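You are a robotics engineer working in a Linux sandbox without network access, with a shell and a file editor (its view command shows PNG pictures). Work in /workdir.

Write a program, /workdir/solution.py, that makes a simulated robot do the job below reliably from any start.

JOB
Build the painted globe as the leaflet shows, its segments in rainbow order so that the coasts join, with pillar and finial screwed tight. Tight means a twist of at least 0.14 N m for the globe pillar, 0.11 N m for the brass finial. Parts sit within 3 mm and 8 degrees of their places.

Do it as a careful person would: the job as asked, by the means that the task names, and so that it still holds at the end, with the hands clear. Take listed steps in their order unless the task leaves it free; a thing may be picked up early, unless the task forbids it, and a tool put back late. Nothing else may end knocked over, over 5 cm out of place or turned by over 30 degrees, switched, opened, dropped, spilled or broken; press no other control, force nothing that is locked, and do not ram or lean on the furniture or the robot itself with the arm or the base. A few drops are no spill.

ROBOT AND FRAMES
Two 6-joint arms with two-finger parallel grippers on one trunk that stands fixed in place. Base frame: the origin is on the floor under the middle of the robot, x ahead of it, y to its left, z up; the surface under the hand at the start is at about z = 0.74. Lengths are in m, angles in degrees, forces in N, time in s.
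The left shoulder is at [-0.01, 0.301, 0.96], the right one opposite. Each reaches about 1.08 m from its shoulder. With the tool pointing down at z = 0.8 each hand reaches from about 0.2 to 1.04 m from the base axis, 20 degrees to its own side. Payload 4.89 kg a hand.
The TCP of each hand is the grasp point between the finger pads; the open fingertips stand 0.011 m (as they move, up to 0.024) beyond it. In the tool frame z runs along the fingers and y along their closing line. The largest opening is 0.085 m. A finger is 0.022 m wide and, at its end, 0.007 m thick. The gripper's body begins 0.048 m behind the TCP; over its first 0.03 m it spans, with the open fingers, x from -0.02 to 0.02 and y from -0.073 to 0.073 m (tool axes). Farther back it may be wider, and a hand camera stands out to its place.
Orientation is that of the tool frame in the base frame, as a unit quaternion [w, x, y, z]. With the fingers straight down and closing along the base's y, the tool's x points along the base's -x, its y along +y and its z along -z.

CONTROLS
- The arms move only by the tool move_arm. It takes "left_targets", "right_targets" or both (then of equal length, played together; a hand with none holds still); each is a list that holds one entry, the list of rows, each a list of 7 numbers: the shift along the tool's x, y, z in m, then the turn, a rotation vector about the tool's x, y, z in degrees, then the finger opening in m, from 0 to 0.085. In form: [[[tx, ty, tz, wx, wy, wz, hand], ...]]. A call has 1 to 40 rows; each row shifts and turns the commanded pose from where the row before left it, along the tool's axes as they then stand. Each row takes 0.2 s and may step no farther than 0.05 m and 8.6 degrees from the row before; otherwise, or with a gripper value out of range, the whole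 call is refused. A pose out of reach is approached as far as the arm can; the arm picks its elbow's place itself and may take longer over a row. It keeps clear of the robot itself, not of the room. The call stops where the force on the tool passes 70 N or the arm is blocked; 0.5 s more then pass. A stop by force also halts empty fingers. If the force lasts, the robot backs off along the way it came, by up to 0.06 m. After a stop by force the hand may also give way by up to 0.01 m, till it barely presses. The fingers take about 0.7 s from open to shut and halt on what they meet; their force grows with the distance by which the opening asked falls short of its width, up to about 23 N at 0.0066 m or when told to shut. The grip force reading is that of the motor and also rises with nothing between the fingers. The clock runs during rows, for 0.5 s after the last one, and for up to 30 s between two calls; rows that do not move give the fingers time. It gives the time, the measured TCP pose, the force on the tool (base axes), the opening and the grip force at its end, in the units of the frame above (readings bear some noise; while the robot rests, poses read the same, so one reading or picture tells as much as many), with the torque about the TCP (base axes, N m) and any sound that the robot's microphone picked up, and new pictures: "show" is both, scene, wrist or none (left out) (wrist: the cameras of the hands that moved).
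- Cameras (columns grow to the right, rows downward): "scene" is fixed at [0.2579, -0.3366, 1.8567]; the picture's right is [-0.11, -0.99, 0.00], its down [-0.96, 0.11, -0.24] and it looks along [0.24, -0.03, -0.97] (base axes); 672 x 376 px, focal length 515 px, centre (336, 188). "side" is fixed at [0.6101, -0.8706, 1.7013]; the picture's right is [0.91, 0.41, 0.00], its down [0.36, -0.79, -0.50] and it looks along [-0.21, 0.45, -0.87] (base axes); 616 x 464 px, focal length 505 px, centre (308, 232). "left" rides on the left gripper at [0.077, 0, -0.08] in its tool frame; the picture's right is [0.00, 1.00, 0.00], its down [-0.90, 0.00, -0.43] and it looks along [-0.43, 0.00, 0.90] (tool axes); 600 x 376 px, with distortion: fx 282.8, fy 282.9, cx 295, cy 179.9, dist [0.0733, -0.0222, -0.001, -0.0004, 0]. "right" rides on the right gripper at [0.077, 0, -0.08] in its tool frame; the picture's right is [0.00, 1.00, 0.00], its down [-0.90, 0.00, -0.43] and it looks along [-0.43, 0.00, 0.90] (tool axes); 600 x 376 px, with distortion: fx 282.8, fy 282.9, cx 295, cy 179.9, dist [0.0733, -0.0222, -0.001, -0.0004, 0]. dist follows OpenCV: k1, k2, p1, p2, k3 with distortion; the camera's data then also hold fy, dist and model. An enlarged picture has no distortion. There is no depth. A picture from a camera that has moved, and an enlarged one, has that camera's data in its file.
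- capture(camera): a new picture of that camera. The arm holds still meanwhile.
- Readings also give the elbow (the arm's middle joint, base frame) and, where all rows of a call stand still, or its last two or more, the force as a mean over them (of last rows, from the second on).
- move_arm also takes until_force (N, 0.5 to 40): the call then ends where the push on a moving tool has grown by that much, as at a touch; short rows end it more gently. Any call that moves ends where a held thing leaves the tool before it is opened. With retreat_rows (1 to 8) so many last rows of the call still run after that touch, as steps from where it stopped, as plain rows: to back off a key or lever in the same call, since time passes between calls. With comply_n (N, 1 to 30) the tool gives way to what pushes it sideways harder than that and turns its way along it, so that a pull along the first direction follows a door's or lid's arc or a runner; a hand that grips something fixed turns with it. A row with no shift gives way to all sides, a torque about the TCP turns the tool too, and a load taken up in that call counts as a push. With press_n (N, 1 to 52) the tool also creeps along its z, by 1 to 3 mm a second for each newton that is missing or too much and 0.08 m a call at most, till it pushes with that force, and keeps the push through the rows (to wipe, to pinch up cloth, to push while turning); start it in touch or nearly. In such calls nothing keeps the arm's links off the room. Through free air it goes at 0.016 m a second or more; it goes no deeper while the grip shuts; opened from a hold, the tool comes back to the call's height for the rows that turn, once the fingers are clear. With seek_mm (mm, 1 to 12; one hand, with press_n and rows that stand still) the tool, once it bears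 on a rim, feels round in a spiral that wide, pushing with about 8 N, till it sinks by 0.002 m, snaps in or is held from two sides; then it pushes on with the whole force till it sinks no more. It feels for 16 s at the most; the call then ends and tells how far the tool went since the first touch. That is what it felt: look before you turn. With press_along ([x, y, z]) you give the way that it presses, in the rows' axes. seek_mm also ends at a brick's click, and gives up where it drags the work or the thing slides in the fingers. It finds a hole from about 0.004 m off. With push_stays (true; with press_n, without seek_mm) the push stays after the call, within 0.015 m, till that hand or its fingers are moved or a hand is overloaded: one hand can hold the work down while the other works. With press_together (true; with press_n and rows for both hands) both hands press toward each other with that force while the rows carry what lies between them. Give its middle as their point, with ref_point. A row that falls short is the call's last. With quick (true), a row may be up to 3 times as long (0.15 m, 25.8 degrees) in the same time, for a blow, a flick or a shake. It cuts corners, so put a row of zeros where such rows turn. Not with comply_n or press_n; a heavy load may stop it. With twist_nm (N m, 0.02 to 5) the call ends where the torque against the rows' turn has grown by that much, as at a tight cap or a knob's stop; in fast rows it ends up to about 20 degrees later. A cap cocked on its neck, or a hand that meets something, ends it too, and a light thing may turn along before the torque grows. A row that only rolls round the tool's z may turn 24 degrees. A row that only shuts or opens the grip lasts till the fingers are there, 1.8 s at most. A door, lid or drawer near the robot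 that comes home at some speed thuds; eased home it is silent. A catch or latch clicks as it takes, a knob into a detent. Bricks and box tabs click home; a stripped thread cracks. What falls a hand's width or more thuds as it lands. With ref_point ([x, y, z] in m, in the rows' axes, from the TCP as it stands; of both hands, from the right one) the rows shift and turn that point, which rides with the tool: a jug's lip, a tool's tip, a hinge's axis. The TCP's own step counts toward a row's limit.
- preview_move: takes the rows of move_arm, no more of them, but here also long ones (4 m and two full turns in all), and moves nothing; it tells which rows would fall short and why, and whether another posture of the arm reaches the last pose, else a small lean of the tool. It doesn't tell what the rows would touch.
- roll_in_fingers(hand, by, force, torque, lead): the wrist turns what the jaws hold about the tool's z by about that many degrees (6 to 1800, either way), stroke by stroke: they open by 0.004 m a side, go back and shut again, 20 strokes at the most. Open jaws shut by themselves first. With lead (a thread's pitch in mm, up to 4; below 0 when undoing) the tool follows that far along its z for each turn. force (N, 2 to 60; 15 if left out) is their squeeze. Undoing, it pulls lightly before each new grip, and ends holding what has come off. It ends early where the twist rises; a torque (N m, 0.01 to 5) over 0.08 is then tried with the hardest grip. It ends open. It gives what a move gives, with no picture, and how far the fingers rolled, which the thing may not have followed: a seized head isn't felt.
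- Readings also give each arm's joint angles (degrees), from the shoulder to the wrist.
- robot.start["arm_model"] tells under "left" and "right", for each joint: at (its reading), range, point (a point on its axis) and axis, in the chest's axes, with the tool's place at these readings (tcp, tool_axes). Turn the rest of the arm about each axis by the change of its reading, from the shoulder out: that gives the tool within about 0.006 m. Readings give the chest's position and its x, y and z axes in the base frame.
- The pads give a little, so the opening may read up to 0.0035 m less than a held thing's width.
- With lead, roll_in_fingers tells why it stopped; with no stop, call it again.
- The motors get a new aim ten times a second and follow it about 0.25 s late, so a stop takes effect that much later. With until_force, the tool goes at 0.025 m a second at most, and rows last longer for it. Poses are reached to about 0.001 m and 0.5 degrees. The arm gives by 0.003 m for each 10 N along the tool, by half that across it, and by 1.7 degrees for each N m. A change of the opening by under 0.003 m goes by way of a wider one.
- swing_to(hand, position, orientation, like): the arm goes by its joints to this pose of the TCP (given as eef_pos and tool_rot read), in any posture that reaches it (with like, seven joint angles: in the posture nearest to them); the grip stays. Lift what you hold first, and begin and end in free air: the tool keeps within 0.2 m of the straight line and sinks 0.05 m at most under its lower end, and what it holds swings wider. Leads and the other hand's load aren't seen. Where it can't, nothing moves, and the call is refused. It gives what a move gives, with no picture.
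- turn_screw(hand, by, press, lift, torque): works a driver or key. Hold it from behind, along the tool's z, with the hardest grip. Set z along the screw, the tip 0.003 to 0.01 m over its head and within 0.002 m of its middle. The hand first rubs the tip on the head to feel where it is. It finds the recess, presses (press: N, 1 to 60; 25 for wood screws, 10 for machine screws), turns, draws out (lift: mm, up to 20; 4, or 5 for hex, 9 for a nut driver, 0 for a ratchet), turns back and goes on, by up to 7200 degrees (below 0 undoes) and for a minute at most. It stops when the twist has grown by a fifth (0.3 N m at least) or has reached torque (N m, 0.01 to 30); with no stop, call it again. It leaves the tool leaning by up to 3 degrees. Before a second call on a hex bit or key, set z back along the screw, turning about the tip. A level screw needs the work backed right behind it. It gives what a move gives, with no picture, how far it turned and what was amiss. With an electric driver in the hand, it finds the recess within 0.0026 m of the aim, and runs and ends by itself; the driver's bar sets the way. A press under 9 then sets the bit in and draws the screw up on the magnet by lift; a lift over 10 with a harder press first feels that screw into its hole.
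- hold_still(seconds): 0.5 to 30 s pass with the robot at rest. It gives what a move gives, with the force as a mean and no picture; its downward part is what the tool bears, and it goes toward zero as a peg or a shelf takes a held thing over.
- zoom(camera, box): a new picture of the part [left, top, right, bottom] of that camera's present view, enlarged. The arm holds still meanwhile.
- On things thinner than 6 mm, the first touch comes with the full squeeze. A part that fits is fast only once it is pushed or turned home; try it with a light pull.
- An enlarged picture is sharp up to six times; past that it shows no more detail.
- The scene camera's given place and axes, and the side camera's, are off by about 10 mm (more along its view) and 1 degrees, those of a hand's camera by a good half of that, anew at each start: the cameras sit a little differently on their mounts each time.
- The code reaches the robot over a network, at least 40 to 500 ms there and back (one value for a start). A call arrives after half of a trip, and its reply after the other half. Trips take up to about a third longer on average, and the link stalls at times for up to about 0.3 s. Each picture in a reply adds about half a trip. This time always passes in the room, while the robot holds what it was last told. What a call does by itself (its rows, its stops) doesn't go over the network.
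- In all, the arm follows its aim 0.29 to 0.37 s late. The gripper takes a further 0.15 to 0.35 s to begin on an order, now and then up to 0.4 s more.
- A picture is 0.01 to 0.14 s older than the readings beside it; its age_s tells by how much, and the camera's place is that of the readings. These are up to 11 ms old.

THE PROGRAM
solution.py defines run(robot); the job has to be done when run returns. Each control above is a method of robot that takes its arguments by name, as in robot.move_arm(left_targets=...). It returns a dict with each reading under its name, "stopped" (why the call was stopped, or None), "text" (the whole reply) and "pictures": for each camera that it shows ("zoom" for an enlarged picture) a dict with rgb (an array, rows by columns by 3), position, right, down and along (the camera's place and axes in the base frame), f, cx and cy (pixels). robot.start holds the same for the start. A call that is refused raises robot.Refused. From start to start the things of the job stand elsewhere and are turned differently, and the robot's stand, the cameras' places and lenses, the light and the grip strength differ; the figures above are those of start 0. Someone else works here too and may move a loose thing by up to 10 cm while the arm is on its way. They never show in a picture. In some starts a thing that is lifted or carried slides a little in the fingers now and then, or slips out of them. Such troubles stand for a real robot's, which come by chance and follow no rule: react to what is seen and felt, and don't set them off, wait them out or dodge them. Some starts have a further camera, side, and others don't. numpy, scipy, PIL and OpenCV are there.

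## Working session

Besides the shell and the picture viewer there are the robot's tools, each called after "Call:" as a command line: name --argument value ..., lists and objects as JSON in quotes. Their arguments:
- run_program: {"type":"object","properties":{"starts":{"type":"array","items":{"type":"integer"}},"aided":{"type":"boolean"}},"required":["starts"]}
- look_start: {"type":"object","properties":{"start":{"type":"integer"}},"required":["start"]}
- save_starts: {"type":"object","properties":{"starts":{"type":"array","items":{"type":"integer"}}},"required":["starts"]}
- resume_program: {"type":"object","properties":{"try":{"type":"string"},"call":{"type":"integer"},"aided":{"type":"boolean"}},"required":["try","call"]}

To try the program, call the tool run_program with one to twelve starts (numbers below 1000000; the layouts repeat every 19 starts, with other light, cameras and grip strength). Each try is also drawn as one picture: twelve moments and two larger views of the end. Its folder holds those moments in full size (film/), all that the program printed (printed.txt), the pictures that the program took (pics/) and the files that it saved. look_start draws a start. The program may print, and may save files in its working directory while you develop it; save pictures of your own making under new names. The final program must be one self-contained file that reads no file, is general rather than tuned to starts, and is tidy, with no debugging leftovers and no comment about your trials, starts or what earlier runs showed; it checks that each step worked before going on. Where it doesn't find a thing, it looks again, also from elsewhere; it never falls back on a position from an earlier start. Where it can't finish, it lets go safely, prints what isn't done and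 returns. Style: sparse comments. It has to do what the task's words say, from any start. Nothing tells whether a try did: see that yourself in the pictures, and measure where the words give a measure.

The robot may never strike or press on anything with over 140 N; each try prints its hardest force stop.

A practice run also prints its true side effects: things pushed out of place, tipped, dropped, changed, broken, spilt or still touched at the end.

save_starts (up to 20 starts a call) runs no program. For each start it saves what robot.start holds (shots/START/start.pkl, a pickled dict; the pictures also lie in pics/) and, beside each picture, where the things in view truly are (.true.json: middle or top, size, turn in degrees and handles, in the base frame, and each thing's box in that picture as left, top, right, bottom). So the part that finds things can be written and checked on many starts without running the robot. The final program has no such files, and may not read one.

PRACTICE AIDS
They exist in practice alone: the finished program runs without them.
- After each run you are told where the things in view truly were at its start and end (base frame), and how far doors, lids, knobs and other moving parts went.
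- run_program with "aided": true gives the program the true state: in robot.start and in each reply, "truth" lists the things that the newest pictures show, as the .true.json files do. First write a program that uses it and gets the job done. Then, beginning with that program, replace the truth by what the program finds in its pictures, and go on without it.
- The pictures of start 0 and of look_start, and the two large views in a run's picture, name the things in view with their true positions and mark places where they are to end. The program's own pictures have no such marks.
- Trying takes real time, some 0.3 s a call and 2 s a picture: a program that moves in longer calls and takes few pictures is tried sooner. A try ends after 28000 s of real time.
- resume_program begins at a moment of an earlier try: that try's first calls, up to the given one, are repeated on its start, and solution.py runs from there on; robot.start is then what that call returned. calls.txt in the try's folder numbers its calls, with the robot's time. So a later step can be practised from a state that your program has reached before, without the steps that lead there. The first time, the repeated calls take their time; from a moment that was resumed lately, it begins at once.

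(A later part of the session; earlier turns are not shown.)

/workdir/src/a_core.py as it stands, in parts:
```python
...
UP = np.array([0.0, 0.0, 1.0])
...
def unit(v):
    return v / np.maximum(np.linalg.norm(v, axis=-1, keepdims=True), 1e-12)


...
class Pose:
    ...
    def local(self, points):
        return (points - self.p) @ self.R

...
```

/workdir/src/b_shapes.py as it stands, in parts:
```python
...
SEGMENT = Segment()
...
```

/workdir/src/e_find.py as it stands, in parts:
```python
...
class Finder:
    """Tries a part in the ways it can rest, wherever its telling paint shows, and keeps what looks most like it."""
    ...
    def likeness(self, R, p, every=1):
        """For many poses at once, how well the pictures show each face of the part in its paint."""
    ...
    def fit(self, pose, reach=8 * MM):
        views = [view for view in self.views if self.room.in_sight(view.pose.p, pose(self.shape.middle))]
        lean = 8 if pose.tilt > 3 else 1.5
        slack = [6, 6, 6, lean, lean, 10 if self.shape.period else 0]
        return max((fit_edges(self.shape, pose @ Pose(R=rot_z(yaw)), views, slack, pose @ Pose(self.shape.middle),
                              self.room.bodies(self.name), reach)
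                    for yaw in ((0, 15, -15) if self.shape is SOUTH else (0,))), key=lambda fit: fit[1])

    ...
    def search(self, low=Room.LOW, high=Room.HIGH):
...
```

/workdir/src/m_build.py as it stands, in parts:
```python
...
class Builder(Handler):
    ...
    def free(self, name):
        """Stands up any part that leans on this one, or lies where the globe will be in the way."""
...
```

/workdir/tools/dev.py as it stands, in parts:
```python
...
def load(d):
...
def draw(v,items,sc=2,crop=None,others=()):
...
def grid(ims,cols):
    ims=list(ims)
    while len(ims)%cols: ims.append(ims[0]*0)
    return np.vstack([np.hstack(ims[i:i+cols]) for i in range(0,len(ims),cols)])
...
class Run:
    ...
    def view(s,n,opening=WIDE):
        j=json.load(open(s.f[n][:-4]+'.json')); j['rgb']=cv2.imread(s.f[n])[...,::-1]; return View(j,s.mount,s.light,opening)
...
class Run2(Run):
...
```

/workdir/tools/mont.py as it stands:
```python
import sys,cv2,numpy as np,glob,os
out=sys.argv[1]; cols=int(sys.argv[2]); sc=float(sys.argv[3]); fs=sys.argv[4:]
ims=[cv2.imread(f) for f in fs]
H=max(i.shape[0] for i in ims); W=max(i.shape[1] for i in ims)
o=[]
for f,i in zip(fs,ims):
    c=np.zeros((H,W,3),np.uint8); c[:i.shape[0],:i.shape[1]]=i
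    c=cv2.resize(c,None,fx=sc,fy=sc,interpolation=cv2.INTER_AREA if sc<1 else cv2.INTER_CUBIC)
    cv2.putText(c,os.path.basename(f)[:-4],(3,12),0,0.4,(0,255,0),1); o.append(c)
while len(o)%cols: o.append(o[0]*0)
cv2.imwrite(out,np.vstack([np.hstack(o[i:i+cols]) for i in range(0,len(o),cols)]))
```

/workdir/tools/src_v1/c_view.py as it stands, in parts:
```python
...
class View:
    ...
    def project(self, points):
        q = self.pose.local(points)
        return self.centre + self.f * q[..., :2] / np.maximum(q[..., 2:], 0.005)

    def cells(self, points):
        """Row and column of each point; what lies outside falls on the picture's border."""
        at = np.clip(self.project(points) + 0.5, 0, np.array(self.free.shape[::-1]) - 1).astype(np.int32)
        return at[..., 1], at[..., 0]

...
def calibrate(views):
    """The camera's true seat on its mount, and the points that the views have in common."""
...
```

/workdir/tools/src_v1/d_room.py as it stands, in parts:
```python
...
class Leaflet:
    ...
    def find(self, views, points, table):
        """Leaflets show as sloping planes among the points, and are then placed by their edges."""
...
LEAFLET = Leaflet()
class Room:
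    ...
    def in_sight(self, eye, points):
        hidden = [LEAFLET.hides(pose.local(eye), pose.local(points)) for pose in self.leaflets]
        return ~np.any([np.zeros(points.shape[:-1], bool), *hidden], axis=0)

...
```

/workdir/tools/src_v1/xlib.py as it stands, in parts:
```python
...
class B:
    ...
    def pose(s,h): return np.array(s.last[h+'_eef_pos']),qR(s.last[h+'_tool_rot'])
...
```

```bash
cd /workdir && cat src/b_shapes.py tools/dev.py src/y_dbg.py; ls; ls runs | tail -30
```

```text
# ---------------------------------------------------------------- shapes
# Each part has its origin in its bottom plane, on the axis of the cylinder by which it is held.

def along(corners, step):
    """Evenly spread points on a polyline, and the line's direction at each."""
    corners = np.array(corners, float)
    legs = np.diff(corners, axis=0)
    ends = np.r_[0, np.cumsum(np.linalg.norm(legs, axis=1))]
    count = max(1, round(ends[-1] / step))
    at = (np.arange(count) + 0.5) * ends[-1] / count
    leg = np.searchsorted(ends, at) - 1
    return corners[leg] + unit(legs[leg]) * (at - ends[leg])[:, None], unit(legs[leg])


def arc(radius, z, start=0, end=360):
    a = np.radians(np.linspace(start, end, 91))
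    return np.c_[radius * np.cos(a), radius * np.sin(a), np.full(len(a), z)]


def stacked(pairs):
    return tuple(np.concatenate(column) for column in zip(*pairs))


def box_distance(points, half):
    q = np.abs(points) - half
    return np.linalg.norm(np.maximum(q, 0), axis=-1) + np.minimum(q.max(axis=-1), 0)


class Turned:
    """A body of revolution. Profile rows are (radius, height, paint up to the next row), in mm.

    The handle is (radius, bottom, top); from above, the fingers go down it by the depth at most."""
    period = 0
    CELL, BORDER = 0.25 * MM, 6 * MM

    def __init__(self, profile, rims, handle=(0, 0, 0), depth=40, step=2 * MM):
        self.profile = np.array([row[:2] for row in profile]) * MM
        self.radius, self.height = self.profile.max(axis=0)
        self.middle = UP * self.height / 2
        self.bound = np.hypot(self.radius, self.height / 2)
        self.handle, self.level = np.array(handle) * MM, max(handle[1], handle[2] - depth) * MM
        self.creases = stacked(along(arc(r * MM, z * MM), step) for r, z in rims)
        self.meridian = along(self.profile, step / 2)
        self.skin = self._skin([row[2] for row in profile[:-1]])
        self.hull = np.vstack([self.creases[0][::3], self.skin[0][::3]])
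        self.field = self._field()

    def _skin(self, paints):
        rings = 2 * np.pi * (self.profile[1:, 0] + self.profile[:-1, 0]) / 2
        areas = rings * np.linalg.norm(np.diff(self.profile, axis=0), axis=1)
        share = (np.arange(300) + 0.5) / 300 * areas.sum()
        band = np.searchsorted(np.cumsum(areas), share)
        t = 1 - (np.cumsum(areas)[band] - share) / areas[band]
        a, b = self.profile[band], self.profile[band + 1]
        (r, z), (dr, dz) = (a + t[:, None] * (b - a)).T, unit(b - a).T
        c, s = np.cos(2.39996 * np.arange(300)), np.sin(2.39996 * np.arange(300))
        return np.c_[r * c, r * s, z], np.c_[dz * c, dz * s, -dr], np.array(paints, dtype="U8")[band]

    def _field(self):
        r, z = np.meshgrid(np.arange(0, self.radius + self.BORDER, self.CELL),
                           np.arange(-self.BORDER, self.height + self.BORDER, self.CELL), indexing="ij")
        nearest, inside = np.full(r.shape, np.inf), np.zeros(r.shape, bool)
        for (r0, z0), (dr, dz) in zip(self.profile, np.diff(self.profile, axis=0)):
            t = np.clip(((r - r0) * dr + (z - z0) * dz) / (dr * dr + dz * dz), 0, 1)
            nearest = np.minimum(nearest, np.hypot(r - r0 - t * dr, z - z0 - t * dz))
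            if dz:
                inside ^= ((z0 > z) != (z0 + dz > z)) & (r < r0 + (z - z0) * dr / dz)
        return np.where(inside, -nearest, nearest)

    def distance(self, points):
        at = np.stack([np.hypot(points[..., 0], points[..., 1]), points[..., 2] + self.BORDER], -1) / self.CELL
        within = np.clip(at, 0, np.array(self.field.shape) - 1)
        cell = np.rint(within).astype(int)
        return self.field[cell[..., 0], cell[..., 1]] + np.linalg.norm(at - within, axis=-1) * self.CELL

    def outline(self, eye):
        """Points of the edges seen from the eye, each with the direction across its edge."""
        points, tangents = self.creases
        found = [(points, unit(np.cross(tangents, points - eye)))]
        (r, z), (dr, dz) = self.meridian[0].T, self.meridian[1].T
        cosine = (r * dz + dr * (eye[2] - z)) / (dz * np.hypot(eye[0], eye[1]) + 1e-12)
        ok = (np.abs(cosine) < 1) & (dz > 0)
        for side in (-1, 1):
            a = np.arctan2(eye[1], eye[0]) + side * np.arccos(cosine[ok])
            found.append((np.c_[r[ok] * np.cos(a), r[ok] * np.sin(a), z[ok]],
                          np.c_[dz[ok] * np.cos(a), dz[ok] * np.sin(a), -dr[ok]]))
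        return stacked(found)


def dome(centre, radii, side, paint):
    return [(r, centre + side * np.sqrt(70 ** 2 - r * r), paint) for r in np.linspace(*radii, 9)[:-1]]


class SouthCap(Turned):
    period = 45
    KEY_MIDDLE, KEY_HALF = np.array([31, 0, 26.5]) * MM, np.array([8, 2.5, 4.5]) * MM

    def __init__(self):
        super().__init__([(0, 0, "grey"), *dome(67, (20.3, 36), -1, "grey"), *dome(67, (36, 53.6), -1, "sea"),
                          (53.6, 22, "wood"), (9, 22, "wood"), (9, 106, "wood"), (0, 106)],
                         [(53.6, 22), (9, 106), (4.3, 106)], handle=(9, 50, 106), depth=15)
        (x, _, z), (dx, dy, dz) = self.KEY_MIDDLE, self.KEY_HALF
        lines = [along([(x + i * dx, j * dy, h) for i, j in ((1, 1), (1, -1), (-1, -1), (-1, 1), (1, 1))], 2 * MM)
                 for h in (z - dz, z + dz - 1.5 * MM)]
        self.creases = stacked([self.creases] + [(p @ rot_z(45 * k), t @ rot_z(45 * k))
                                                 for k in range(8) for p, t in lines])

    def distance(self, points):
        r = np.hypot(points[..., 0], points[..., 1])
        a = wrap(np.arctan2(points[..., 1], points[..., 0]), np.pi / 4)
        folded = np.stack([r * np.cos(a), r * np.sin(a), points[..., 2]], -1)
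        return np.minimum(super().distance(points), box_distance(folded - self.KEY_MIDDLE, self.KEY_HALF))


class Segment:
    """An eighth of a spherical belt, with a knob on top; x points away from the globe's axis."""
    period = 360
    SPHERE, EQUATOR, TOP, INNER, KNOB_OUT, GAP = np.array([69.35, 45.1, 85, 9.1, 29.2, 0.13]) * MM
    KNOB = 5.4

    def __init__(self):
        r = self.KNOB
        self.knob = Turned([(0, 84, "own"), (r, 84, "own"), (r, 99, "own"), (r - 1, 100, "own"), (0, 100)],
                           [(r, 85), (r - 0.5, 99.5)], step=1.5 * MM)
        self.handle, self.level, self.height = np.array([r, 85, 100]) * MM, self.TOP, 100 * MM
        self.middle, self.bound = np.array([10.4, 0, 50]) * MM, 60 * MM
        self.axis = np.array([-self.KNOB_OUT, 0, 0])
        self.centre = self.axis + UP * self.EQUATOR
        self.flank = rot_z(112.5)[:, 0]
        heights = np.linspace(0, self.TOP, 30)
        lines = [[self._outer(z, s) for s in np.linspace(-1, 1, 15)] for z in (0, self.TOP)]
        lines += [[self._outer(z, -1), self._inner(z, -1), self._inner(z, 1), self._outer(z, 1)]
                  for z in (1.5 * MM, self.TOP)]
        lines += [[edge(z, side) for z in heights] for side in (-1, 1) for edge in (self._inner, self._outer)]
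        self.creases = stacked(along(line, 2 * MM) for line in lines)
        self.skin = self._skin()
        self.hull = np.vstack([self.creases[0][::3], self.skin[0][::3], self.knob.creases[0][::4]])

    def _inner(self, z, side):
        return self.axis + [self.INNER, side * (-self.GAP - self.flank[0] * self.INNER) / self.flank[1], z]

    def _outer(self, z, side):
        r = np.sqrt(self.SPHERE ** 2 - (z - self.EQUATOR) ** 2)
        a = side * (np.pi / 8 - self.GAP / r)
        return self.axis + [r * np.cos(a), r * np.sin(a), z]

    def _skin(self):
        rows = []
        for z in np.linspace(3 * MM, self.TOP - 3 * MM, 9):
            for s in np.linspace(-0.88, 0.88, 6):
                rows.append((self._outer(z, s), unit(self._outer(z, s) - self.centre), "map"))
            for side, t in itertools.product((-1, 1), np.linspace(0.04, 0.95, 6)):
                rows.append(((1 - t) * self._inner(z, side) + t * self._outer(z, side),
                             self.flank * [1, side, 1], "wood"))
        for count, t in enumerate(np.linspace(0.08, 0.93, 6), 1):
            for s in np.linspace(-1, 1, 2 * count + 1)[1::2]:
                for z, normal, paint in ((0, -UP, "wood"), (self.TOP, UP, "own")):
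                    rows.append(((1 - t) * self._inner(z, s) + t * self._outer(z, s), normal, paint))
        for k in range(12):
            rows.append((UP * (91 + k / 2) * MM, rot_z(150 * k)[:, 0], "own"))
        return tuple(np.array(column) for column in zip(*rows))

    def distance(self, points):
        q = points - self.axis
        x, y, z = q[..., 0], np.abs(q[..., 1]), q[..., 2]
        outward = np.maximum(np.linalg.norm(points - self.centre, axis=-1) - self.SPHERE, self.INNER - x)
        flank = self.flank[0] * x + self.flank[1] * y + self.GAP
        body = np.maximum(np.maximum(outward, flank), np.maximum(-z, z - self.TOP))
        return np.minimum(body, self.knob.distance(points))

    def outline(self, eye):
        points, tangents = self.creases
        sight = eye - self.centre
        share = min(self.SPHERE / np.linalg.norm(sight), 1)
        u = unit(np.cross(sight, [0.1, 0.2, 1]))
        a = np.linspace(0, 2 * np.pi, 220, endpoint=False)[:, None]
        normals = share * unit(sight) + np.sqrt(1 - share ** 2) * (np.cos(a) * u + np.sin(a) * np.cross(unit(sight), u))
        limb = self.centre + self.SPHERE * normals
        on_body = self.distance(limb) < 0.01 * MM
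        return stacked([(points, unit(np.cross(tangents, points - eye))), (limb[on_body], normals[on_body]),
                        self.knob.outline(eye)])


class Group:
    """Parts that are joined, seen as one shape."""

    def __init__(self, members):
        self.members, self.middle = members, np.zeros(3)
        self.hull = np.vstack([pose(shape.hull) for shape, pose in members])

    def outline(self, eye):
        return stacked((pose(points), across @ pose.R.T)
                       for shape, pose in self.members for points, across in [shape.outline(pose.local(eye))])


FOOT = Turned([(0, 0, "walnut"), (60, 0, "walnut"), (60, 10, "walnut"), (48, 15, "walnut"), (30, 22, "walnut"),
               (3.8, 22, "grey"), (3.8, 33, "grey"), (3, 34, "grey"), (0, 34)],
              [(60, 0), (60, 10), (30, 22), (3, 34)])
PILLAR = Turned([(0, 0, "walnut"), (21, 0, "walnut"), (21, 6, "walnut"), (14, 13, "walnut"), (14, 31, "walnut"),
                 (18, 37, "walnut"), (18, 40, "walnut"), (4, 40, "grey"), (4, 190, "grey"), (3, 190, "grey"),
                 (3, 199.3, "grey"), (2.3, 200, "grey"), (0, 200)],
                [(21, 0), (21, 6), (18, 40), (2.3, 200)], handle=(4, 45, 190))
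SOUTH = SouthCap()
SEGMENT = Segment()
NORTH = Turned([(0, 0, "wood"), *dome(-40, (57.4, 36), 1, "sea"), *dome(-40, (36, 12), 1, "grey"),
                (12, 29, "walnut"), (12, 43, "walnut"), (0, 43)],
               [(57.4, 0), (36, 20), (12, 29), (12, 43), (4.3, 43)], handle=(12, 29, 43))
FINIAL = Turned([(r, z, "brass") for r, z in ((0, 0), (9, 0), (9, 2), (12, 4), (12, 14), (6, 18), (4, 21), (5, 24),
                                              (0, 28))],
                [(9, 0), (12, 4), (12, 14), (5, 24)], handle=(12, 1.5, 13), step=1.2 * MM)
SHAPES = dict(foot=FOOT, pillar=PILLAR, south=SOUTH, north=NORTH, finial=FINIAL, **dict.fromkeys(RAINBOW, SEGMENT))
# Where each part sits in the finished globe, in the leaflet's order.
SEATS = dict(foot=Pose(), pillar=Pose(UP * 22 * MM), south=Pose(UP * 62 * MM),
             **{name: Pose(UP * 84 * MM, rot_z(45 * k)) @ Pose(-SEGMENT.axis) for k, name in enumerate(RAINBOW)},
             north=Pose(UP * 169 * MM), finial=Pose(UP * 212 * MM))


# ---------------------------------------------------------------- the hand

CAMERA = Pose([0.077, 0, -0.08], rot_y(-25.47) @ rot_z(90))
PICTURE, LENS_CENTRE, FOCAL = np.array([600, 376]), np.array([295, 180]), 287
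WIDE = 0.085


def finger_reach(opening):
    return -0.035 + np.sqrt(0.059 ** 2 - (opening / 2 - 0.0057) ** 2)


def finger_blocks(opening):
    """The links of both fingers, each as its eight corners in the tool frame."""
    y, t = opening / 2 / MM, finger_reach(opening) / MM
    links = [(11, (y, y + 7.5, t), (y, y + 7.5, t - 38)),
             (7.5, (y + 7, y + 13.5, t - 6.5), (y + 7, y + 13.5, t - 38)),
             (15, (y + 2, y + 15, t - 38), (y + 2, y + 15, t - 56)),
             (15, (y + 15, y + 31, t - 43), (y + 15, y + 33, t - 57)),
             (19, (0.8 * y + 3, 0.8 * y + 16, t - 60), (7, 20, -82)),
             (16, (y + 19, y + 33, t - 52), (50 + y / 6, 63 + y / 6, t - 94))]
    return [np.array([[[(x, side * across, end[2]) for x in (-half, half)] for across in end[:2]] for end in ends]) * MM
            for half, *ends in links for side in (-1, 1)]


@functools.cache
def hand_shell(opening):
    """Balls that cover the hand with a margin: centres in the tool frame, and radii."""
    balls = []
    for index, block in enumerate(finger_blocks(opening)):
        counts = [int(np.linalg.norm(np.diff(block, axis=axis), axis=-1).max() / (8 * MM)) + 2 for axis in range(3)]
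        points = ndimage.zoom(block, (*np.divide(counts, 2), 1), order=1, mode="nearest").reshape(-1, 3)
        balls += [(*point / MM, 0.8 if index < 4 else 3) for point in points]
    balls += [(0, y, -70, 26) for y in (-25, 0, 25)] + [(0, 0, z, 50) for z in range(-110, -280, -20)]
    balls += [(-40, 0, -95, 29), (-40, 0, -112, 29), (82, 0, -100, 36), (52, 0, -125, 20)]
    return np.array(balls)[:, :3] * MM, np.array(balls)[:, 3] * MM


import glob,pickle,sys,time,os
for f in sorted(glob.glob('/workdir/src/[a-w]_*.py')): exec(compile(open(f).read(),f,'exec'))
def note(*a):
    if os.environ.get("V"): print(*a)
def check(*a): pass
np.set_printoptions(suppress=True,linewidth=200,precision=2)
NM={'weighted globe foot':'foot','globe pillar':'pillar','south cap':'south','north cap':'north','brass finial':'finial',**{c+' globe segment':c for c in RAINBOW}}
def load(d):
    log,T=pickle.load(open(d+'/log.pkl','rb'))
    V=[View(p,Pose(),np.ones(3),WIDE) for t,L,p in log]; tags=[NM.get(t,t) for t,L,p in log]
    S=[v for v,t in zip(V,tags) if t=='survey']
    if os.path.exists(d+'/cal.pkl'): p,R,pts=pickle.load(open(d+'/cal.pkl','rb')); m=Pose(p,R)
    else: m,pts=calibrate(S); pickle.dump((m.p,m.R,pts),open(d+'/cal.pkl','wb'))
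    li=light_colour(S,plane_grid((.35,-.65),(.7,.2),.01,.74))
    for v in V: v.adjust(m,li)
    C={}
    for v,t in zip(V,tags):
        if t!='survey': C.setdefault(t,[]).append(v)
    return S,C,T,m,pts
def tpose(t):
    s=SHAPES[NM[t['name']]]; R=rot_z(t['yaw']); return Pose(np.array(t['centre'])-R@s.middle,R)
def draw(v,items,sc=2,crop=None,others=()):
    im=cv2.resize(v.rgb[...,::-1],None,fx=sc,fy=sc,interpolation=cv2.INTER_CUBIC)
    A=[]
    for shape,pose in items:
        P=pose(shape.outline(pose.local(v.pose.p))[0]); P=P[unhidden(P,v.pose.p,[(shape,pose),*others])&v.free[v.cells(P)]]
        uv=(v.project(P)+.5)*sc-.5; A.append(uv)
        for a in uv: cv2.circle(im,tuple(np.rint(a*16).astype(int)),10,(0,255,0) if shape is not SEGMENT else (255,0,255),-1,cv2.LINE_AA,4)
    if crop:
        A=np.vstack(A); c=(A.min(0)+A.max(0))/2 if len(A) else (300,200); im=cv2.getRectSubPix(im,crop,tuple(map(float,np.rint(c)-.5)))
    return im
def grid(ims,cols):
    ims=list(ims)
    while len(ims)%cols: ims.append(ims[0]*0)
    return np.vstack([np.hstack(ims[i:i+cols]) for i in range(0,len(ims),cols)])
import json,re
class Run:
    def __init__(s,d):
        s.d=d='runs/'+d; z=[int(l.split()[0]) for l in open(d+'/calls.txt') if l.strip().endswith('zoom')]
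        s.f=dict(zip(z,sorted(glob.glob(d+'/pics/*_zoom.png'),key=lambda s:int(s.split('/')[-1].split('_')[0])))); s.z=z
        s.log=open(d+'/log.txt').read().split('\n'); l=[l for l in s.log if 'survey' in l][0]; a,b=re.findall(r'\[([-\d\. e+]+)\]',l)[:2]
        s.mount=Pose(np.array(a.split(),float)*MM,turn(np.array(b.split(),float))); s.light=np.ones(3)
        s.light=light_colour([s.view(n) for n in z[2:12]],plane_grid((.35,-.65),(.7,.2),.01,.74))
    def view(s,n,opening=WIDE):
        j=json.load(open(s.f[n][:-4]+'.json')); j['rgb']=cv2.imread(s.f[n])[...,::-1]; return View(j,s.mount,s.light,opening)
    def before(s,n,k): return [m for m in s.z if m<=n][-k:]
    def lines(s,pat): return [(int(l[1:].split()[0]),l,s.log[i+1]) for i,l in enumerate(s.log) if re.search(pat,l)]
def replay(run,k,placed,globe):
    """room at the k-th survey of a run"""
    r=Run(run); V=[r.view(m) for m in r.before(r.lines('survey')[k][0],18)]
    room=Room(.74,V,LEAFLET.find(V,calibrate(V)[1],.74)); room.parts={n:globe@SEATS[n] for n in list(SEATS)[:placed]}
    for n in Lookout.LOOSE:
        if n not in room.parts:
            f=Finder(n,room,V).search(); print(n,[(p.p.round(3).tolist(),round(p.tilt),round(float(q),2)) for p,q in f[:2]])
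            if f and f[0][1]>.3: room.parts[n]=f[0][0]
    room.map_ground(V); return room,V
class Run2(Run):
    def __init__(s,d):
        s.d=d='runs/'+d; z=[int(l.split()[0]) for l in open(d+'/calls.txt') if l.strip().endswith('zoom')]
        s.f=dict(zip(z,sorted(glob.glob(d+'/pics/*_zoom.png'),key=lambda s:int(s.split('/')[-1].split('_')[0])))); s.z=z
        s.mount,s.light=Pose(),np.ones(3); V=[s.view(n) for n in z[2:20]]
        s.mount=calibrate(V)[0]; s.light=light_colour(V,plane_grid((.35,-.65),(.7,.2),.01,.74))


import time, pickle
np.set_printoptions(suppress=True, linewidth=200, precision=2)
LIMIT = 14
_R = {}
_NM = {'weighted globe foot': 'foot', 'globe pillar': 'pillar', 'south cap': 'south', 'north cap': 'north', 'brass finial': 'finial', **{c + ' globe segment': c for c in RAINBOW}}
def note(*a): print(f"[{_R.get('n', 0)} {_R.get('t', 0):.0f}s]", *a)
def check(b, name, pose):
    t = _R.get('T', {}).get(name)
    if t: print('      vs truth', ((pose(SHAPES[name].middle) - t['centre']) * 1000).round(1), 'yaw', round(wrap(pose.yaw - t['yaw'], SHAPES[name].period or .01), 1), 'tilt', round(pose.tilt, 1), t['tilt'], t['foot_top_z'])
class _Spy:
    def __init__(s, r): s.r = r; s.start = r.start; s.Refused = r.Refused
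    def __getattr__(s, k):
        def f(**kw):
            o = getattr(s.r, k)(**kw); _R['n'] = _R.get('n', 0) + 1; _R['t'] = o.get('clock', _R.get('t', 0))
            if k == 'zoom': _R['T'] = {_NM.get(t['name']): t for t in o.get('truth') or []}
            snd = [f"{a}: {o[a]}" for a in o if 'sound' in a or 'heard' in a]
            if snd: note('SOUND', snd)
            return o
        return f
_run = run
def run(robot):
    import contextlib, traceback
    with open('log.txt', 'w', buffering=1) as f, contextlib.redirect_stdout(f):
        try: _run(_Spy(robot))
        except Exception: traceback.print_exc(file=f); print('CRASH')
    print(''.join(l[:110].rstrip() + '\n' for l in open('log.txt') if l.startswith(('Looking', 'Not done', 'The globe', 'CRASH'))))
def yaws(): return {k: t['yaw'] for k, t in _R.get('T', {}).items() if k in ('foot', 'pillar', 'north', 'finial')}
def _resume(count, x, y, yaw, last=None):
    init = Lookout.__init__
    def patched(s, robot):
        init(s, robot); s.placed = list(SEATS)[:count]; s.globe = Pose([x, y, 0.74], rot_z(yaw))
    def level(s):
        error = UP * (0.7397 - s.globe.p[2]); s.arm.mount = CAMERA.inv() @ Pose(-error) @ CAMERA @ s.arm.mount
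        s.room.parts = {name: pose.shifted(error) for name, pose in s.room.parts.items()}
        s.set_globe(s.globe.shifted(error)); s.room.table, s.levelled = s.globe.p[2], True
    Lookout.__init__, Lookout.level = patched, level
    if last: Builder.missing = lambda s: [n for n in list(SEATS)[:last] if n not in s.placed]
o.png
pics
runs
shots
solution.py
src
start0
t14.py
tools
v
029_start109
030_start109
031_start112
031_start113
031_start114
031_start115
031_start116
031_start117
031_start118
031_start119
031_start120
031_start121
031_start122
031_start123
032_start113
032_start116
033_start114
033_start124
033_start125
033_start126
033_start127
033_start128
033_start129
033_start130
033_start131
033_start132
033_start133
033_start134
034_start124
035_start124
```

```bash
cd /workdir && cat runs/034_start124/printed.txt | head -40; echo ------; cat runs/035_start124/printed.txt | head -60; cat runs/033_start131/printed.txt; cat tools/pic.py; python - <<'E'
import pickle
s=pickle.load(open('shots/0/start.pkl','rb'))
print(s['arm_model']['left'])
print(s['arm_model']['right'])
E
```

```text
start {'left_eef_pos': [0.3594, 0.6231, 1.1471], 'left_contact_force': [0.2, 0.3, 0.6], 'left_elbow': [-0.0227, 0.2892, 1.3556], 'right_eef_pos': [0.3243, 0.2126, 0.8289], 'right_tool_rot': [0.075, 0.698, -0.682, 0.205], 'right_contact_force': [-0.1, -0.1, 0.0], 'right_wrist_torque': [0.02, 0.01, 0.0], 'right_gripper_width': 0.0249, 'right_joint angles': [63.0, 45.5, 0.0, 72.3, 101.8, 109.8, -25.6], 'right_elbow': [0.1926, -0.147, 1.2595]} None
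[[-0.01 -0.98  0.18]
 [-0.92 -0.06 -0.38]
 [ 0.39 -0.17 -0.9 ]]
still {'left_eef_pos': [0.3594, 0.6231, 1.1472], 'left_contact_force': [0.1, 0.5, -0.3], 'left_elbow': [-0.0227, 0.2892, 1.3556], 'right_eef_pos': [0.3244, 0.2125, 0.829], 'right_tool_rot': [0.075, 0.698, -0.682, 0.205], 'right_contact_force': [0.8, 0.0, 0.1], 'right_wrist_torque': [-0.01, 0.0, -0.02], 'right_gripper_width': 0.0249, 'right_joint angles': [63.0, 45.5, 0.0, 72.3, 101.8, 109.8, -25.6], 'right_elbow': [0.1926, -0.147, 1.2595]} None
right hand would fall short: row 10, 11, 12 (row 10: the arm would meet the other arm; short by 0.014 m and 0.0 degrees; no clear posture reaches the last pose from here; it does with the tool turned by [11.0, 10.0, -2.0] degrees about the base axes)
------
clock: 995.1
left_eef_pos: [0.3594, 0.6231, 1.1471]
left_tool_rot: [0.0, 0.0, 1.0, 0.0]
left_contact_force: [0.2, 0.3, 0.6]
left_wrist_torque: [0.01, 0.04, 0.02]
left_gripper_width: 0.0852
left_finger_force: 0.0
left_joint angles: [-55.9, -21.3, 0.0, 106.5, 85.1, 90.0, -55.9]
left_elbow: [-0.0227, 0.2892, 1.3556]
right_eef_pos: [0.3243, 0.2126, 0.8289]
right_tool_rot: [0.075, 0.698, -0.682, 0.205]
right_contact_force: [-0.1, -0.1, 0.0]
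right_wrist_torque: [0.02, 0.01, 0.0]
right_gripper_width: 0
ght_wrist_torque: [0.02, 0.01, 0.0]
right_gripper_width: 0.0249
right_finger_force: 0.0
right_joint angles: [63.0, 45.5, 0.0, 72.3, 101.8, 109.8, -25.6]
right_elbow: [0.1926, -0.147, 1.2595]
right hand out of reach, approached as far as the arm can: row 3 (row 3: the arm would meet the other arm; short by 0.004 m and 0.0 degrees)
right joints allow a turn about the tool's z of: [200.0, -140.0]
chest position: [-0.0001, -0.0, 0.9601]
chest axes: [[1.0, 0.0, 0.0], [0.0, 1.0, 0.0], [0.0, 0.0, 1.0]]
The pillar holds a twist of 0.18 N m.
Looking again: purple has been moved
Looking again: purple was not found
Looking again: purple was not found
Looking again: purple was not found
Looking again: purple was not found
Looking again: purple was not found
Looking again: purple was not found
Looking again: purple was not found
Not done: purple, pink, north, finial
import sys,glob
d='runs/'+sys.argv[1]; z=[int(l.split()[0]) for l in open(d+'/calls.txt') if l.strip().endswith('zoom')]; f=sorted(glob.glob(d+'/pics/*_zoom.png'),key=lambda s:int(s.split('/')[-1].split('_')[0]))
if len(z)!=len(f): print('count',len(z),len(f),file=sys.stderr)
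print(' '.join(f[z.index(int(n))] for n in sys.argv[2:]))
{'at': [30.49, 24.53, 0.0, 78.24, 102.77, 90.0, 30.49], 'range': [[-170.0, 170.0], [-95.0, 112.0], [0.0, 0.0], [2.0, 164.0], [-66.0, 273.0], [-170.0, 170.0], [-175.0, 175.0]], 'point': [[0.06, 0.42, 0.0], [-0.01, 0.3011, 0.0], [-0.01, 0.3011, 0.0], [0.2085, 0.3244, 0.3866], [0.5379, 0.1305, 0.3], [0.4735, 0.021, 0.3], [0.5597, -0.0297, 0.2]], 'axis': [[0.0, 0.0, -1.0], [0.5074, 0.8617, 0.0], [0.0, 0.0, 0.0], [0.5074, 0.8617, 0.0], [-0.5074, -0.8617, 0.0], [0.8617, -0.5074, 0.0], [0.0, 0.0001, 1.0]], 'slides': [False, False, False, False, False, False, False], 'tcp': [0.5597, -0.0297, 0.058], 'tool_axes': [[-1.0, 0.0, 0.0], [0.0, 1.0, -0.0001], [0.0, -0.0001, -1.0]]}
{'at': [-23.76, -20.88, 0.0, 127.43, 106.55, 90.0, -23.76], 'range': [[-170.0, 170.0], [-95.0, 112.0], [0.0, 0.0], [2.0, 164.0], [-66.0, 273.0], [-170.0, 170.0], [-175.0, 175.0]], 'point': [[0.06, -0.42, 0.0], [0.1156, -0.2937, 0.0], [0.1156, -0.2937, 0.0], [-0.0758, -0.3526, 0.3971], [0.2681, -0.5039, 0.2854], [0.3192, -0.3877, 0.2854], [0.4108, -0.428, 0.1854]], 'axis': [[0.0, 0.0, 1.0], [0.4028, 0.9153, 0.0], [0.0, 0.0, 0.0], [0.4028, 0.9153, 0.0], [-0.4028, -0.9153, 0.0], [-0.9153, 0.4028, 0.0], [0.0, 0.0, -1.0]], 'slides': [False, False, False, False, False, False, False], 'tcp': [0.4108, -0.428, 0.0434], 'tool_axes': [[-1.0, 0.0, 0.0], [0.0, 1.0, 0.0], [0.0, 0.0, -1.0]]}
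```

View /workdir/runs/033_start124/film.png

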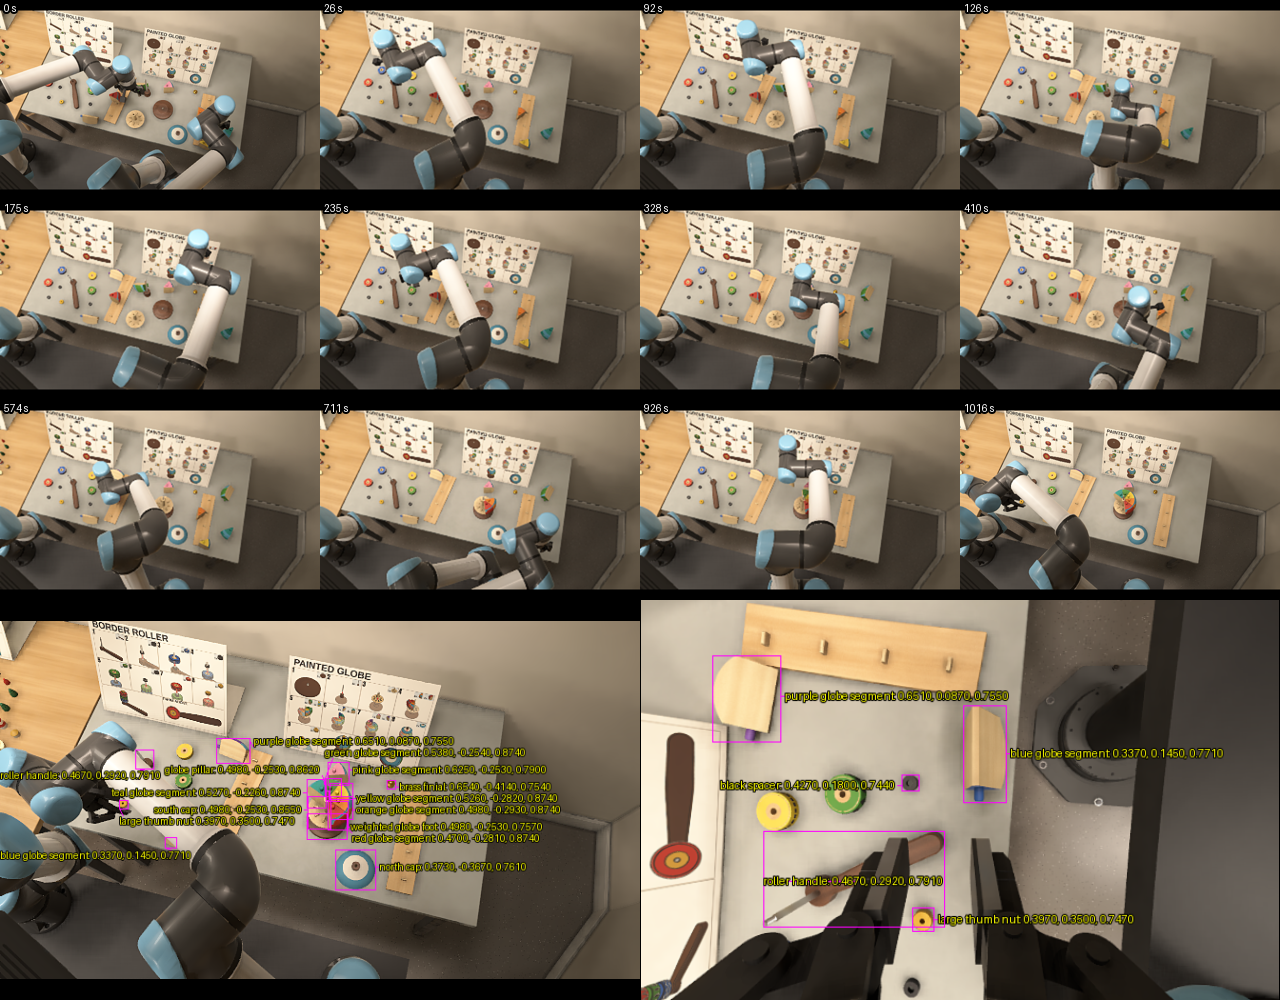

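```bash
cd /workdir && python tools/mont.py o.png 3 0.6 $(python tools/pic.py 033_start131 541 544 584 587 590 566) && python -c "
import cv2;print(cv2.imread('o.png').shape)"
```

```text
Traceback (most recent call last):
  File "/workdir/tools/pic.py", line 4, in <module>
    print(' '.join(f[z.index(int(n))] for n in sys.argv[2:]))
          ~~~~~~~~^^^^^^^^^^^^^^^^^^^^^^^^^^^^^^^^^^^^^^^^^^
  File "/workdir/tools/pic.py", line 4, in <genexpr>
    print(' '.join(f[z.index(int(n))] for n in sys.argv[2:]))
                     ~~~~~~~^^^^^^^^
ValueError: 566 is not in list
Traceback (most recent call last):
  File "/workdir/tools/mont.py", line 4, in <module>
    H=max(i.shape[0] for i in ims); W=max(i.shape[1] for i in ims)
ValueError: max() iterable argument is empty
```

View /workdir/o.png

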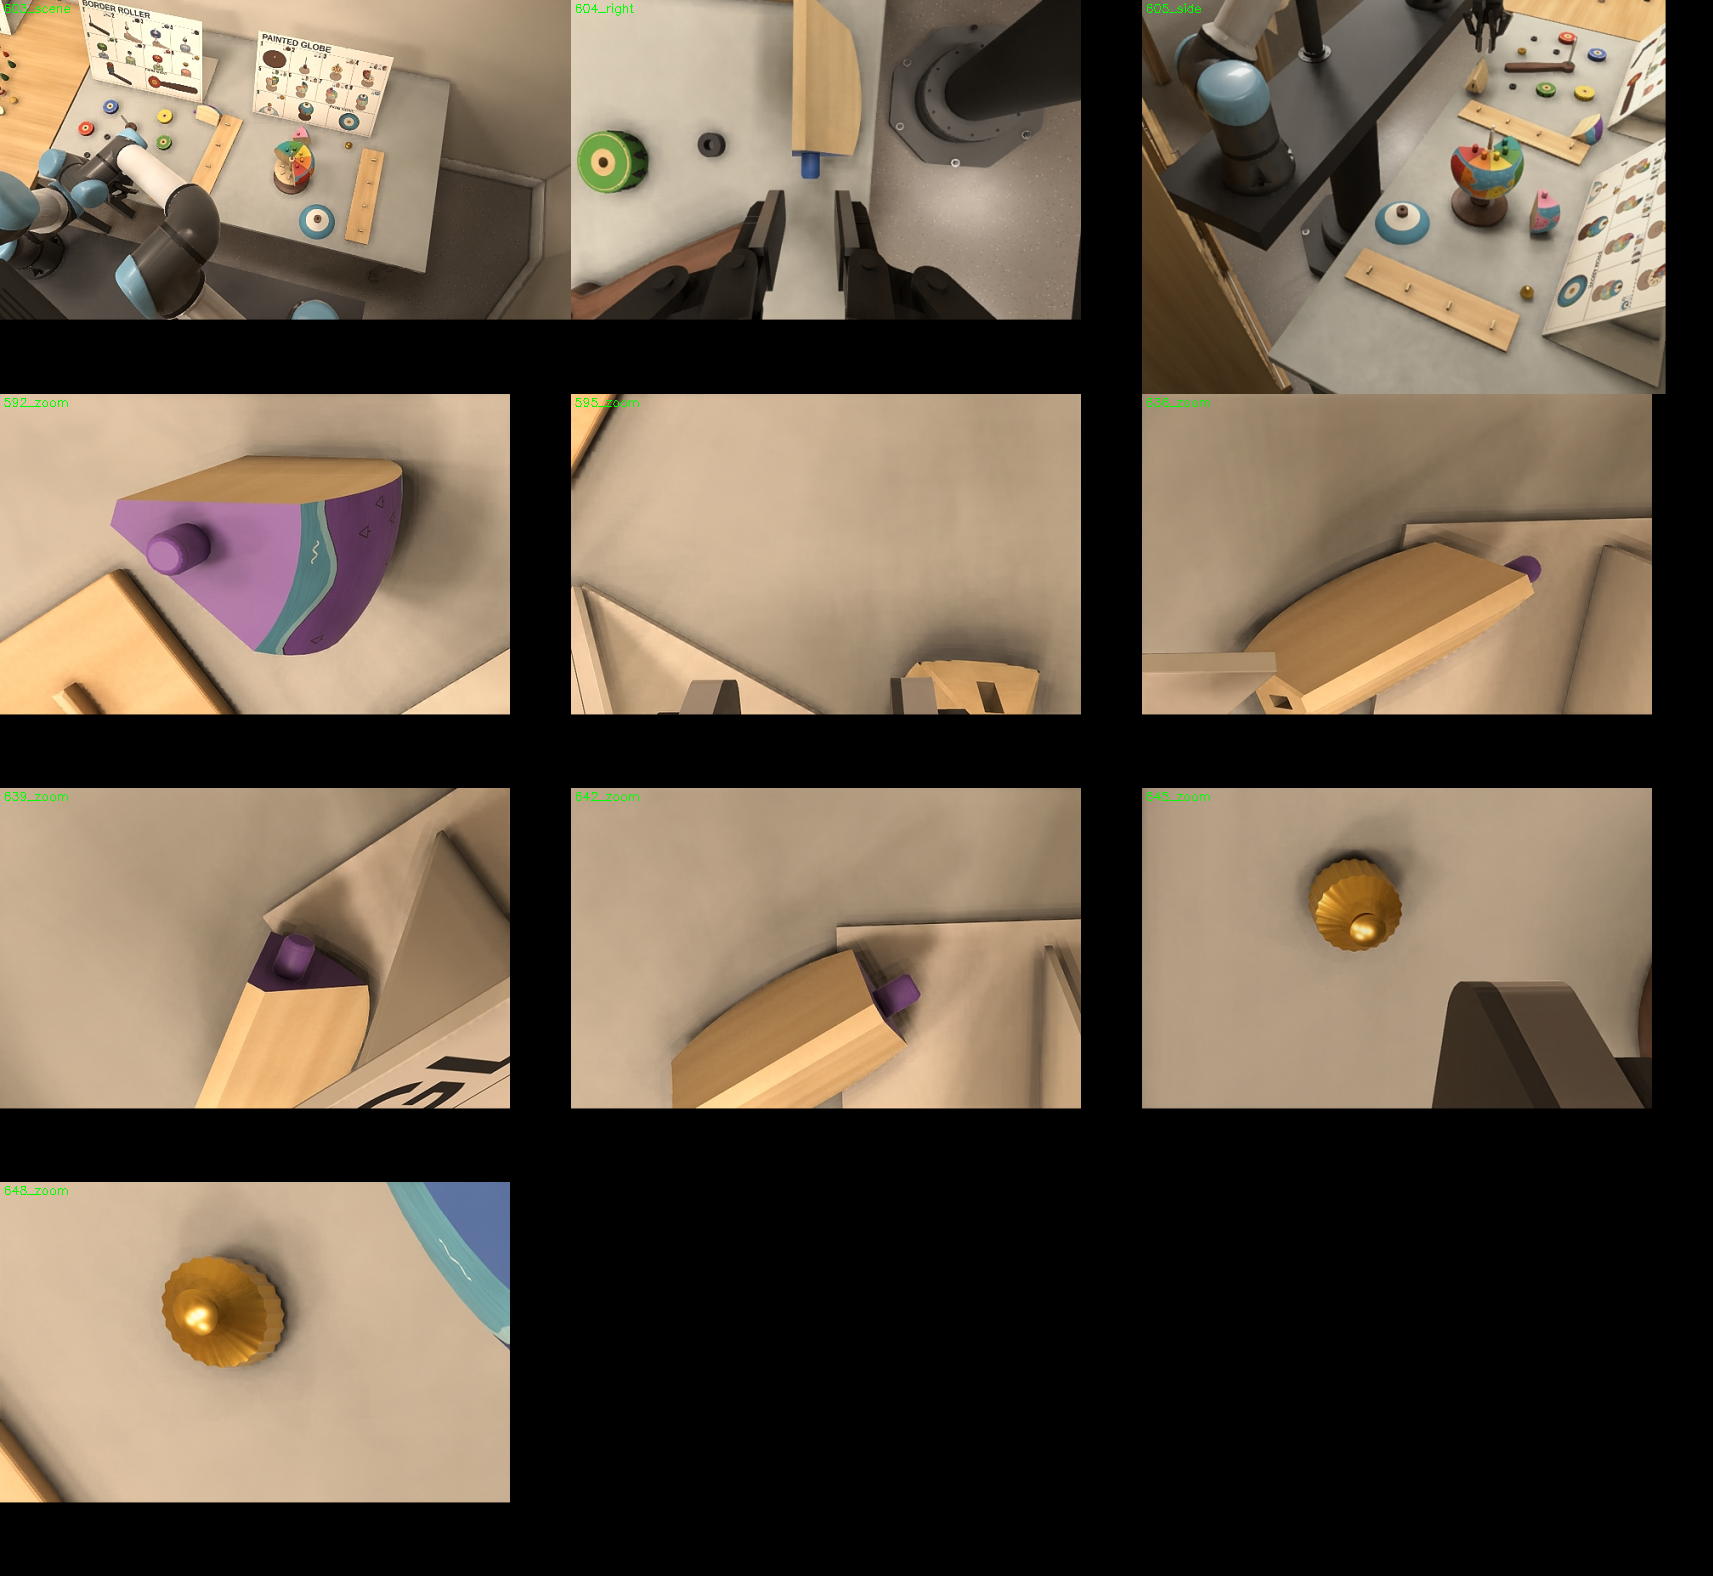

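```bash
cd /workdir && export OMP_NUM_THREADS=1 OPENBLAS_NUM_THREADS=1 && cat > /tmp/a.py <<'E'
exec(open('tools/dev.py').read())
r=Run2('033_start131')
zs=[n for n in r.z if 546<=n<=581]; print(zs)
V=[r.view(n) for n in zs]
L=LEAFLET.find(V,calibrate(V)[1],.74)
print([(l.p,l.yaw) for l in L])
pickle.dump([(l.p,l.R) for l in L],open('/tmp/L131.pkl','wb'))
room=Room(.74,V,L)
C=[r.view(n) for n in (584,587,590)]
f=Finder('purple',room,V).search(); print([(p(SEGMENT.middle).round(3).tolist(),round(p.tilt),round(float(q),2)) for p,q in f[:4]])
m=np.array([.825,-.185,.76])
f=Finder('purple',room,C).search(m-.08,m+.08); print([(p(SEGMENT.middle).round(3).tolist(),round(p.tilt),round(float(q),2)) for p,q in f[:4]])
room2=copy.copy(room); room2.leaflets=[]
f2=Finder('purple',room2,C).search(m-.08,m+.08); print([(p(SEGMENT.middle).round(3).tolist(),round(p.tilt),round(float(q),2)) for p,q in f2[:4]])
p=f2[0][0]
F=Finder('purple',room,C); print(F.fit(p)[1],F.likeness(p.R[None],p.p[None]), [room.in_sight(v.pose.p,p(SEGMENT.middle)) for v in C])
for l in L: print(l.local(p(SEGMENT.middle))*1000,l.local(p(UP*.092))*1000)
ims=[cv2.resize(draw(v,[(SEGMENT,p)],1),(600,376)) for v in C]
# leaflet views
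for v in V:
    l=min(L,key=lambda l:abs(l.p[1]+.3))
    c=l([.12,.17,0.0]); 
    if room.in_sight(v.pose.p,c) and v.free[v.cells(c)]:
        im=draw(v,[(SEGMENT,p)],1)
        for y in np.arange(-.21,.211,.03):
            for x in (.05,.1,.15,.195):
                cv2.circle(im,tuple(v.project(l([x,y,0])).astype(int)),1,(0,0,255),-1)
        ims.append(cv2.resize(im,(600,376)))
cv2.imwrite('o.png',grid(ims,3))
E
python /tmp/a.py
```

```text
[547, 549, 551, 553, 555, 557, 559, 561, 563, 565, 567, 569, 571, 573, 575, 577, 579, 581]
[(array([0.69, 0.19, 0.74]), np.float64(-0.15740693837385322)), (array([ 0.68, -0.41,  0.74]), np.float64(0.7242067923493175))]
[([0.856, -0.189, 0.757], 93, 0.13), ([0.453, -0.635, 0.779], 69, 0.07), ([0.453, -0.661, 0.787], 61, 0.02), ([0.457, -0.662, 0.763], 82, 0.0)]
[([0.83, -0.18, 0.768], 92, 0.15), ([0.822, -0.185, 0.769], 102, 0.15)]
[([0.825, -0.185, 0.769], 90, 0.66), ([0.825, -0.185, 0.769], 90, 0.66)]
0.9 [0.8] [np.True_, np.True_, np.True_]
[ 133.48 -373.75   30.1 ] [ 155.04 -409.75   40.66]
[152.03 224.65  27.91] [173.41 188.32  37.68]
```

View /workdir/o.png

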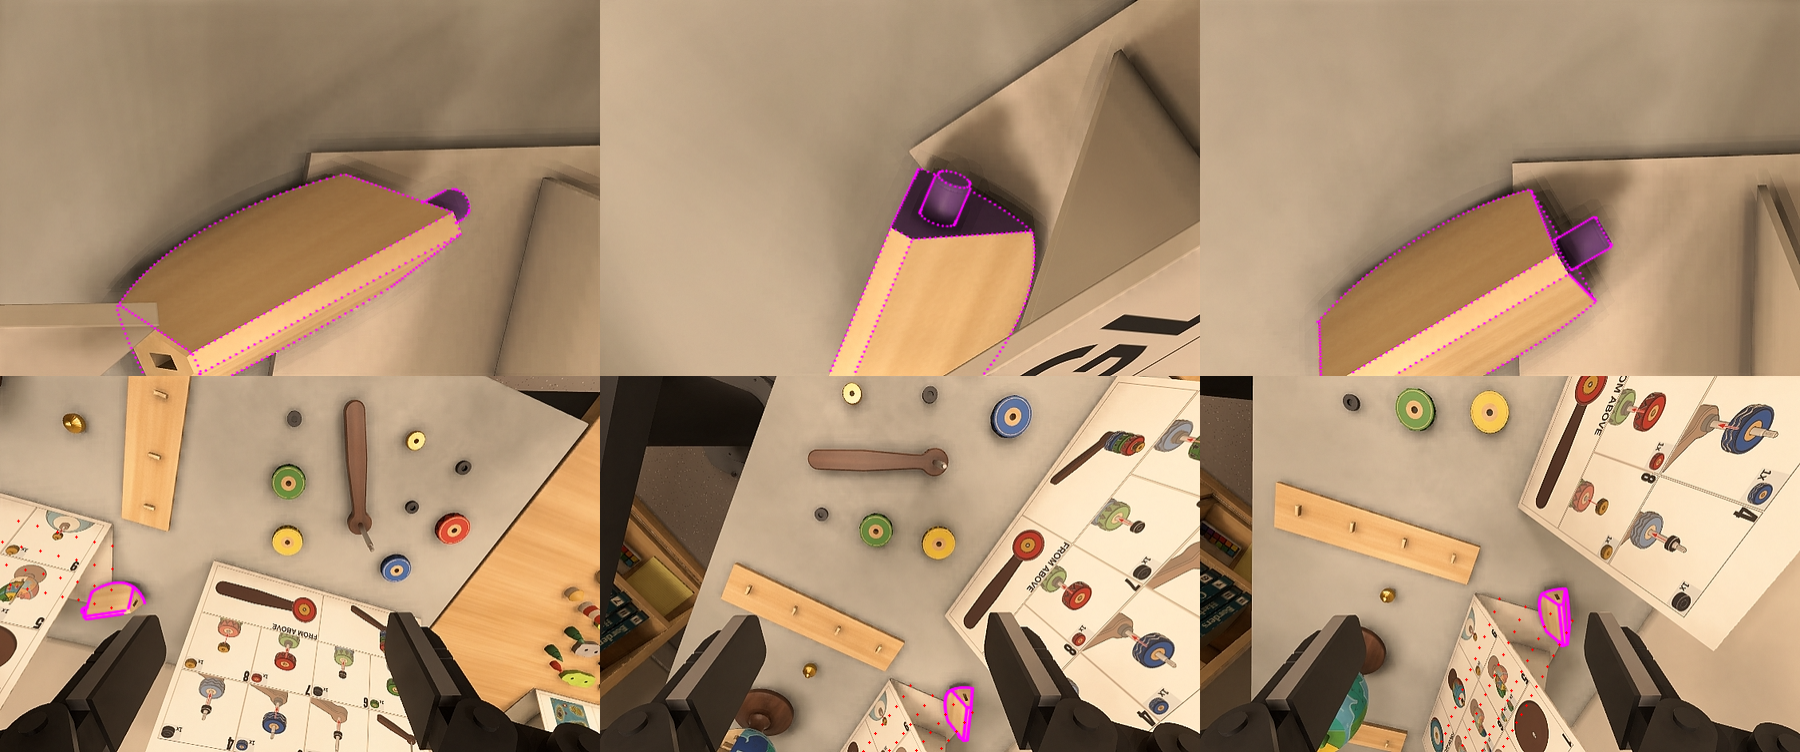

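```bash
cd /workdir && export OMP_NUM_THREADS=1 OPENBLAS_NUM_THREADS=1 && cat > /tmp/a.py <<'E'
exec(open('tools/dev.py').read())
r=Run2('033_start131')
L=[Pose(*l) for l in pickle.load(open('/tmp/L131.pkl','rb'))]; l=L[1]
C=[r.view(n) for n in (584,587,590)]
print([v.rgb.shape for v in C])
def tri(obs):
    A=np.zeros((3,3));b=np.zeros(3)
    for i,(u,v) in obs.items():
        V=C[i]; h,w=V.rgb.shape[:2]; d=unit(V.pose.R@np.r_[(np.array([u*w/600,v*h/376])-V.centre)/V.f,1]); M=np.eye(3)-np.outer(d,d); A+=M;b+=M@V.pose.p
    return l.local(np.linalg.solve(A,b))*1000
print('rib foot',tri({0:(545,179),1:(519,51),2:(560,186)}))
print('base corner',tri({0:(310,153),1:(310,151),2:(313,163)}))
print('sheet top corner',tri({0:(157,304),0:(157,304),1:(310,151)}))
E
python /tmp/a.py; ls tools; grep -n "class Fake" -A22 tools/*.py | head -60
```

```text
[(377, 600, 3), (377, 600, 3), (377, 600, 3)]
rib foot [183.06 125.71   0.45]
base corner [193.28 209.52   0.28]
sheet top corner [166.97 235.25 -34.65]
ba.py
build.sh
cal0.py
dev.py
e.py
final_v1.txt
final_v2.txt
final_v3.txt
lg.sh
mont.py
pic.py
plot.py
rect.py
src_v1
sub.py
sv.py
t1.py
t10.py
t11.py
t12.py
t13.py
t15.py
t2.py
t20.py
t21.py
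t22.py
t23.py
t24.py
t25.py
t26.py
t3.py
t4.py
t5.py
t6.py
t7.py
t8.py
t9.py
tab.py
tab2.py
```

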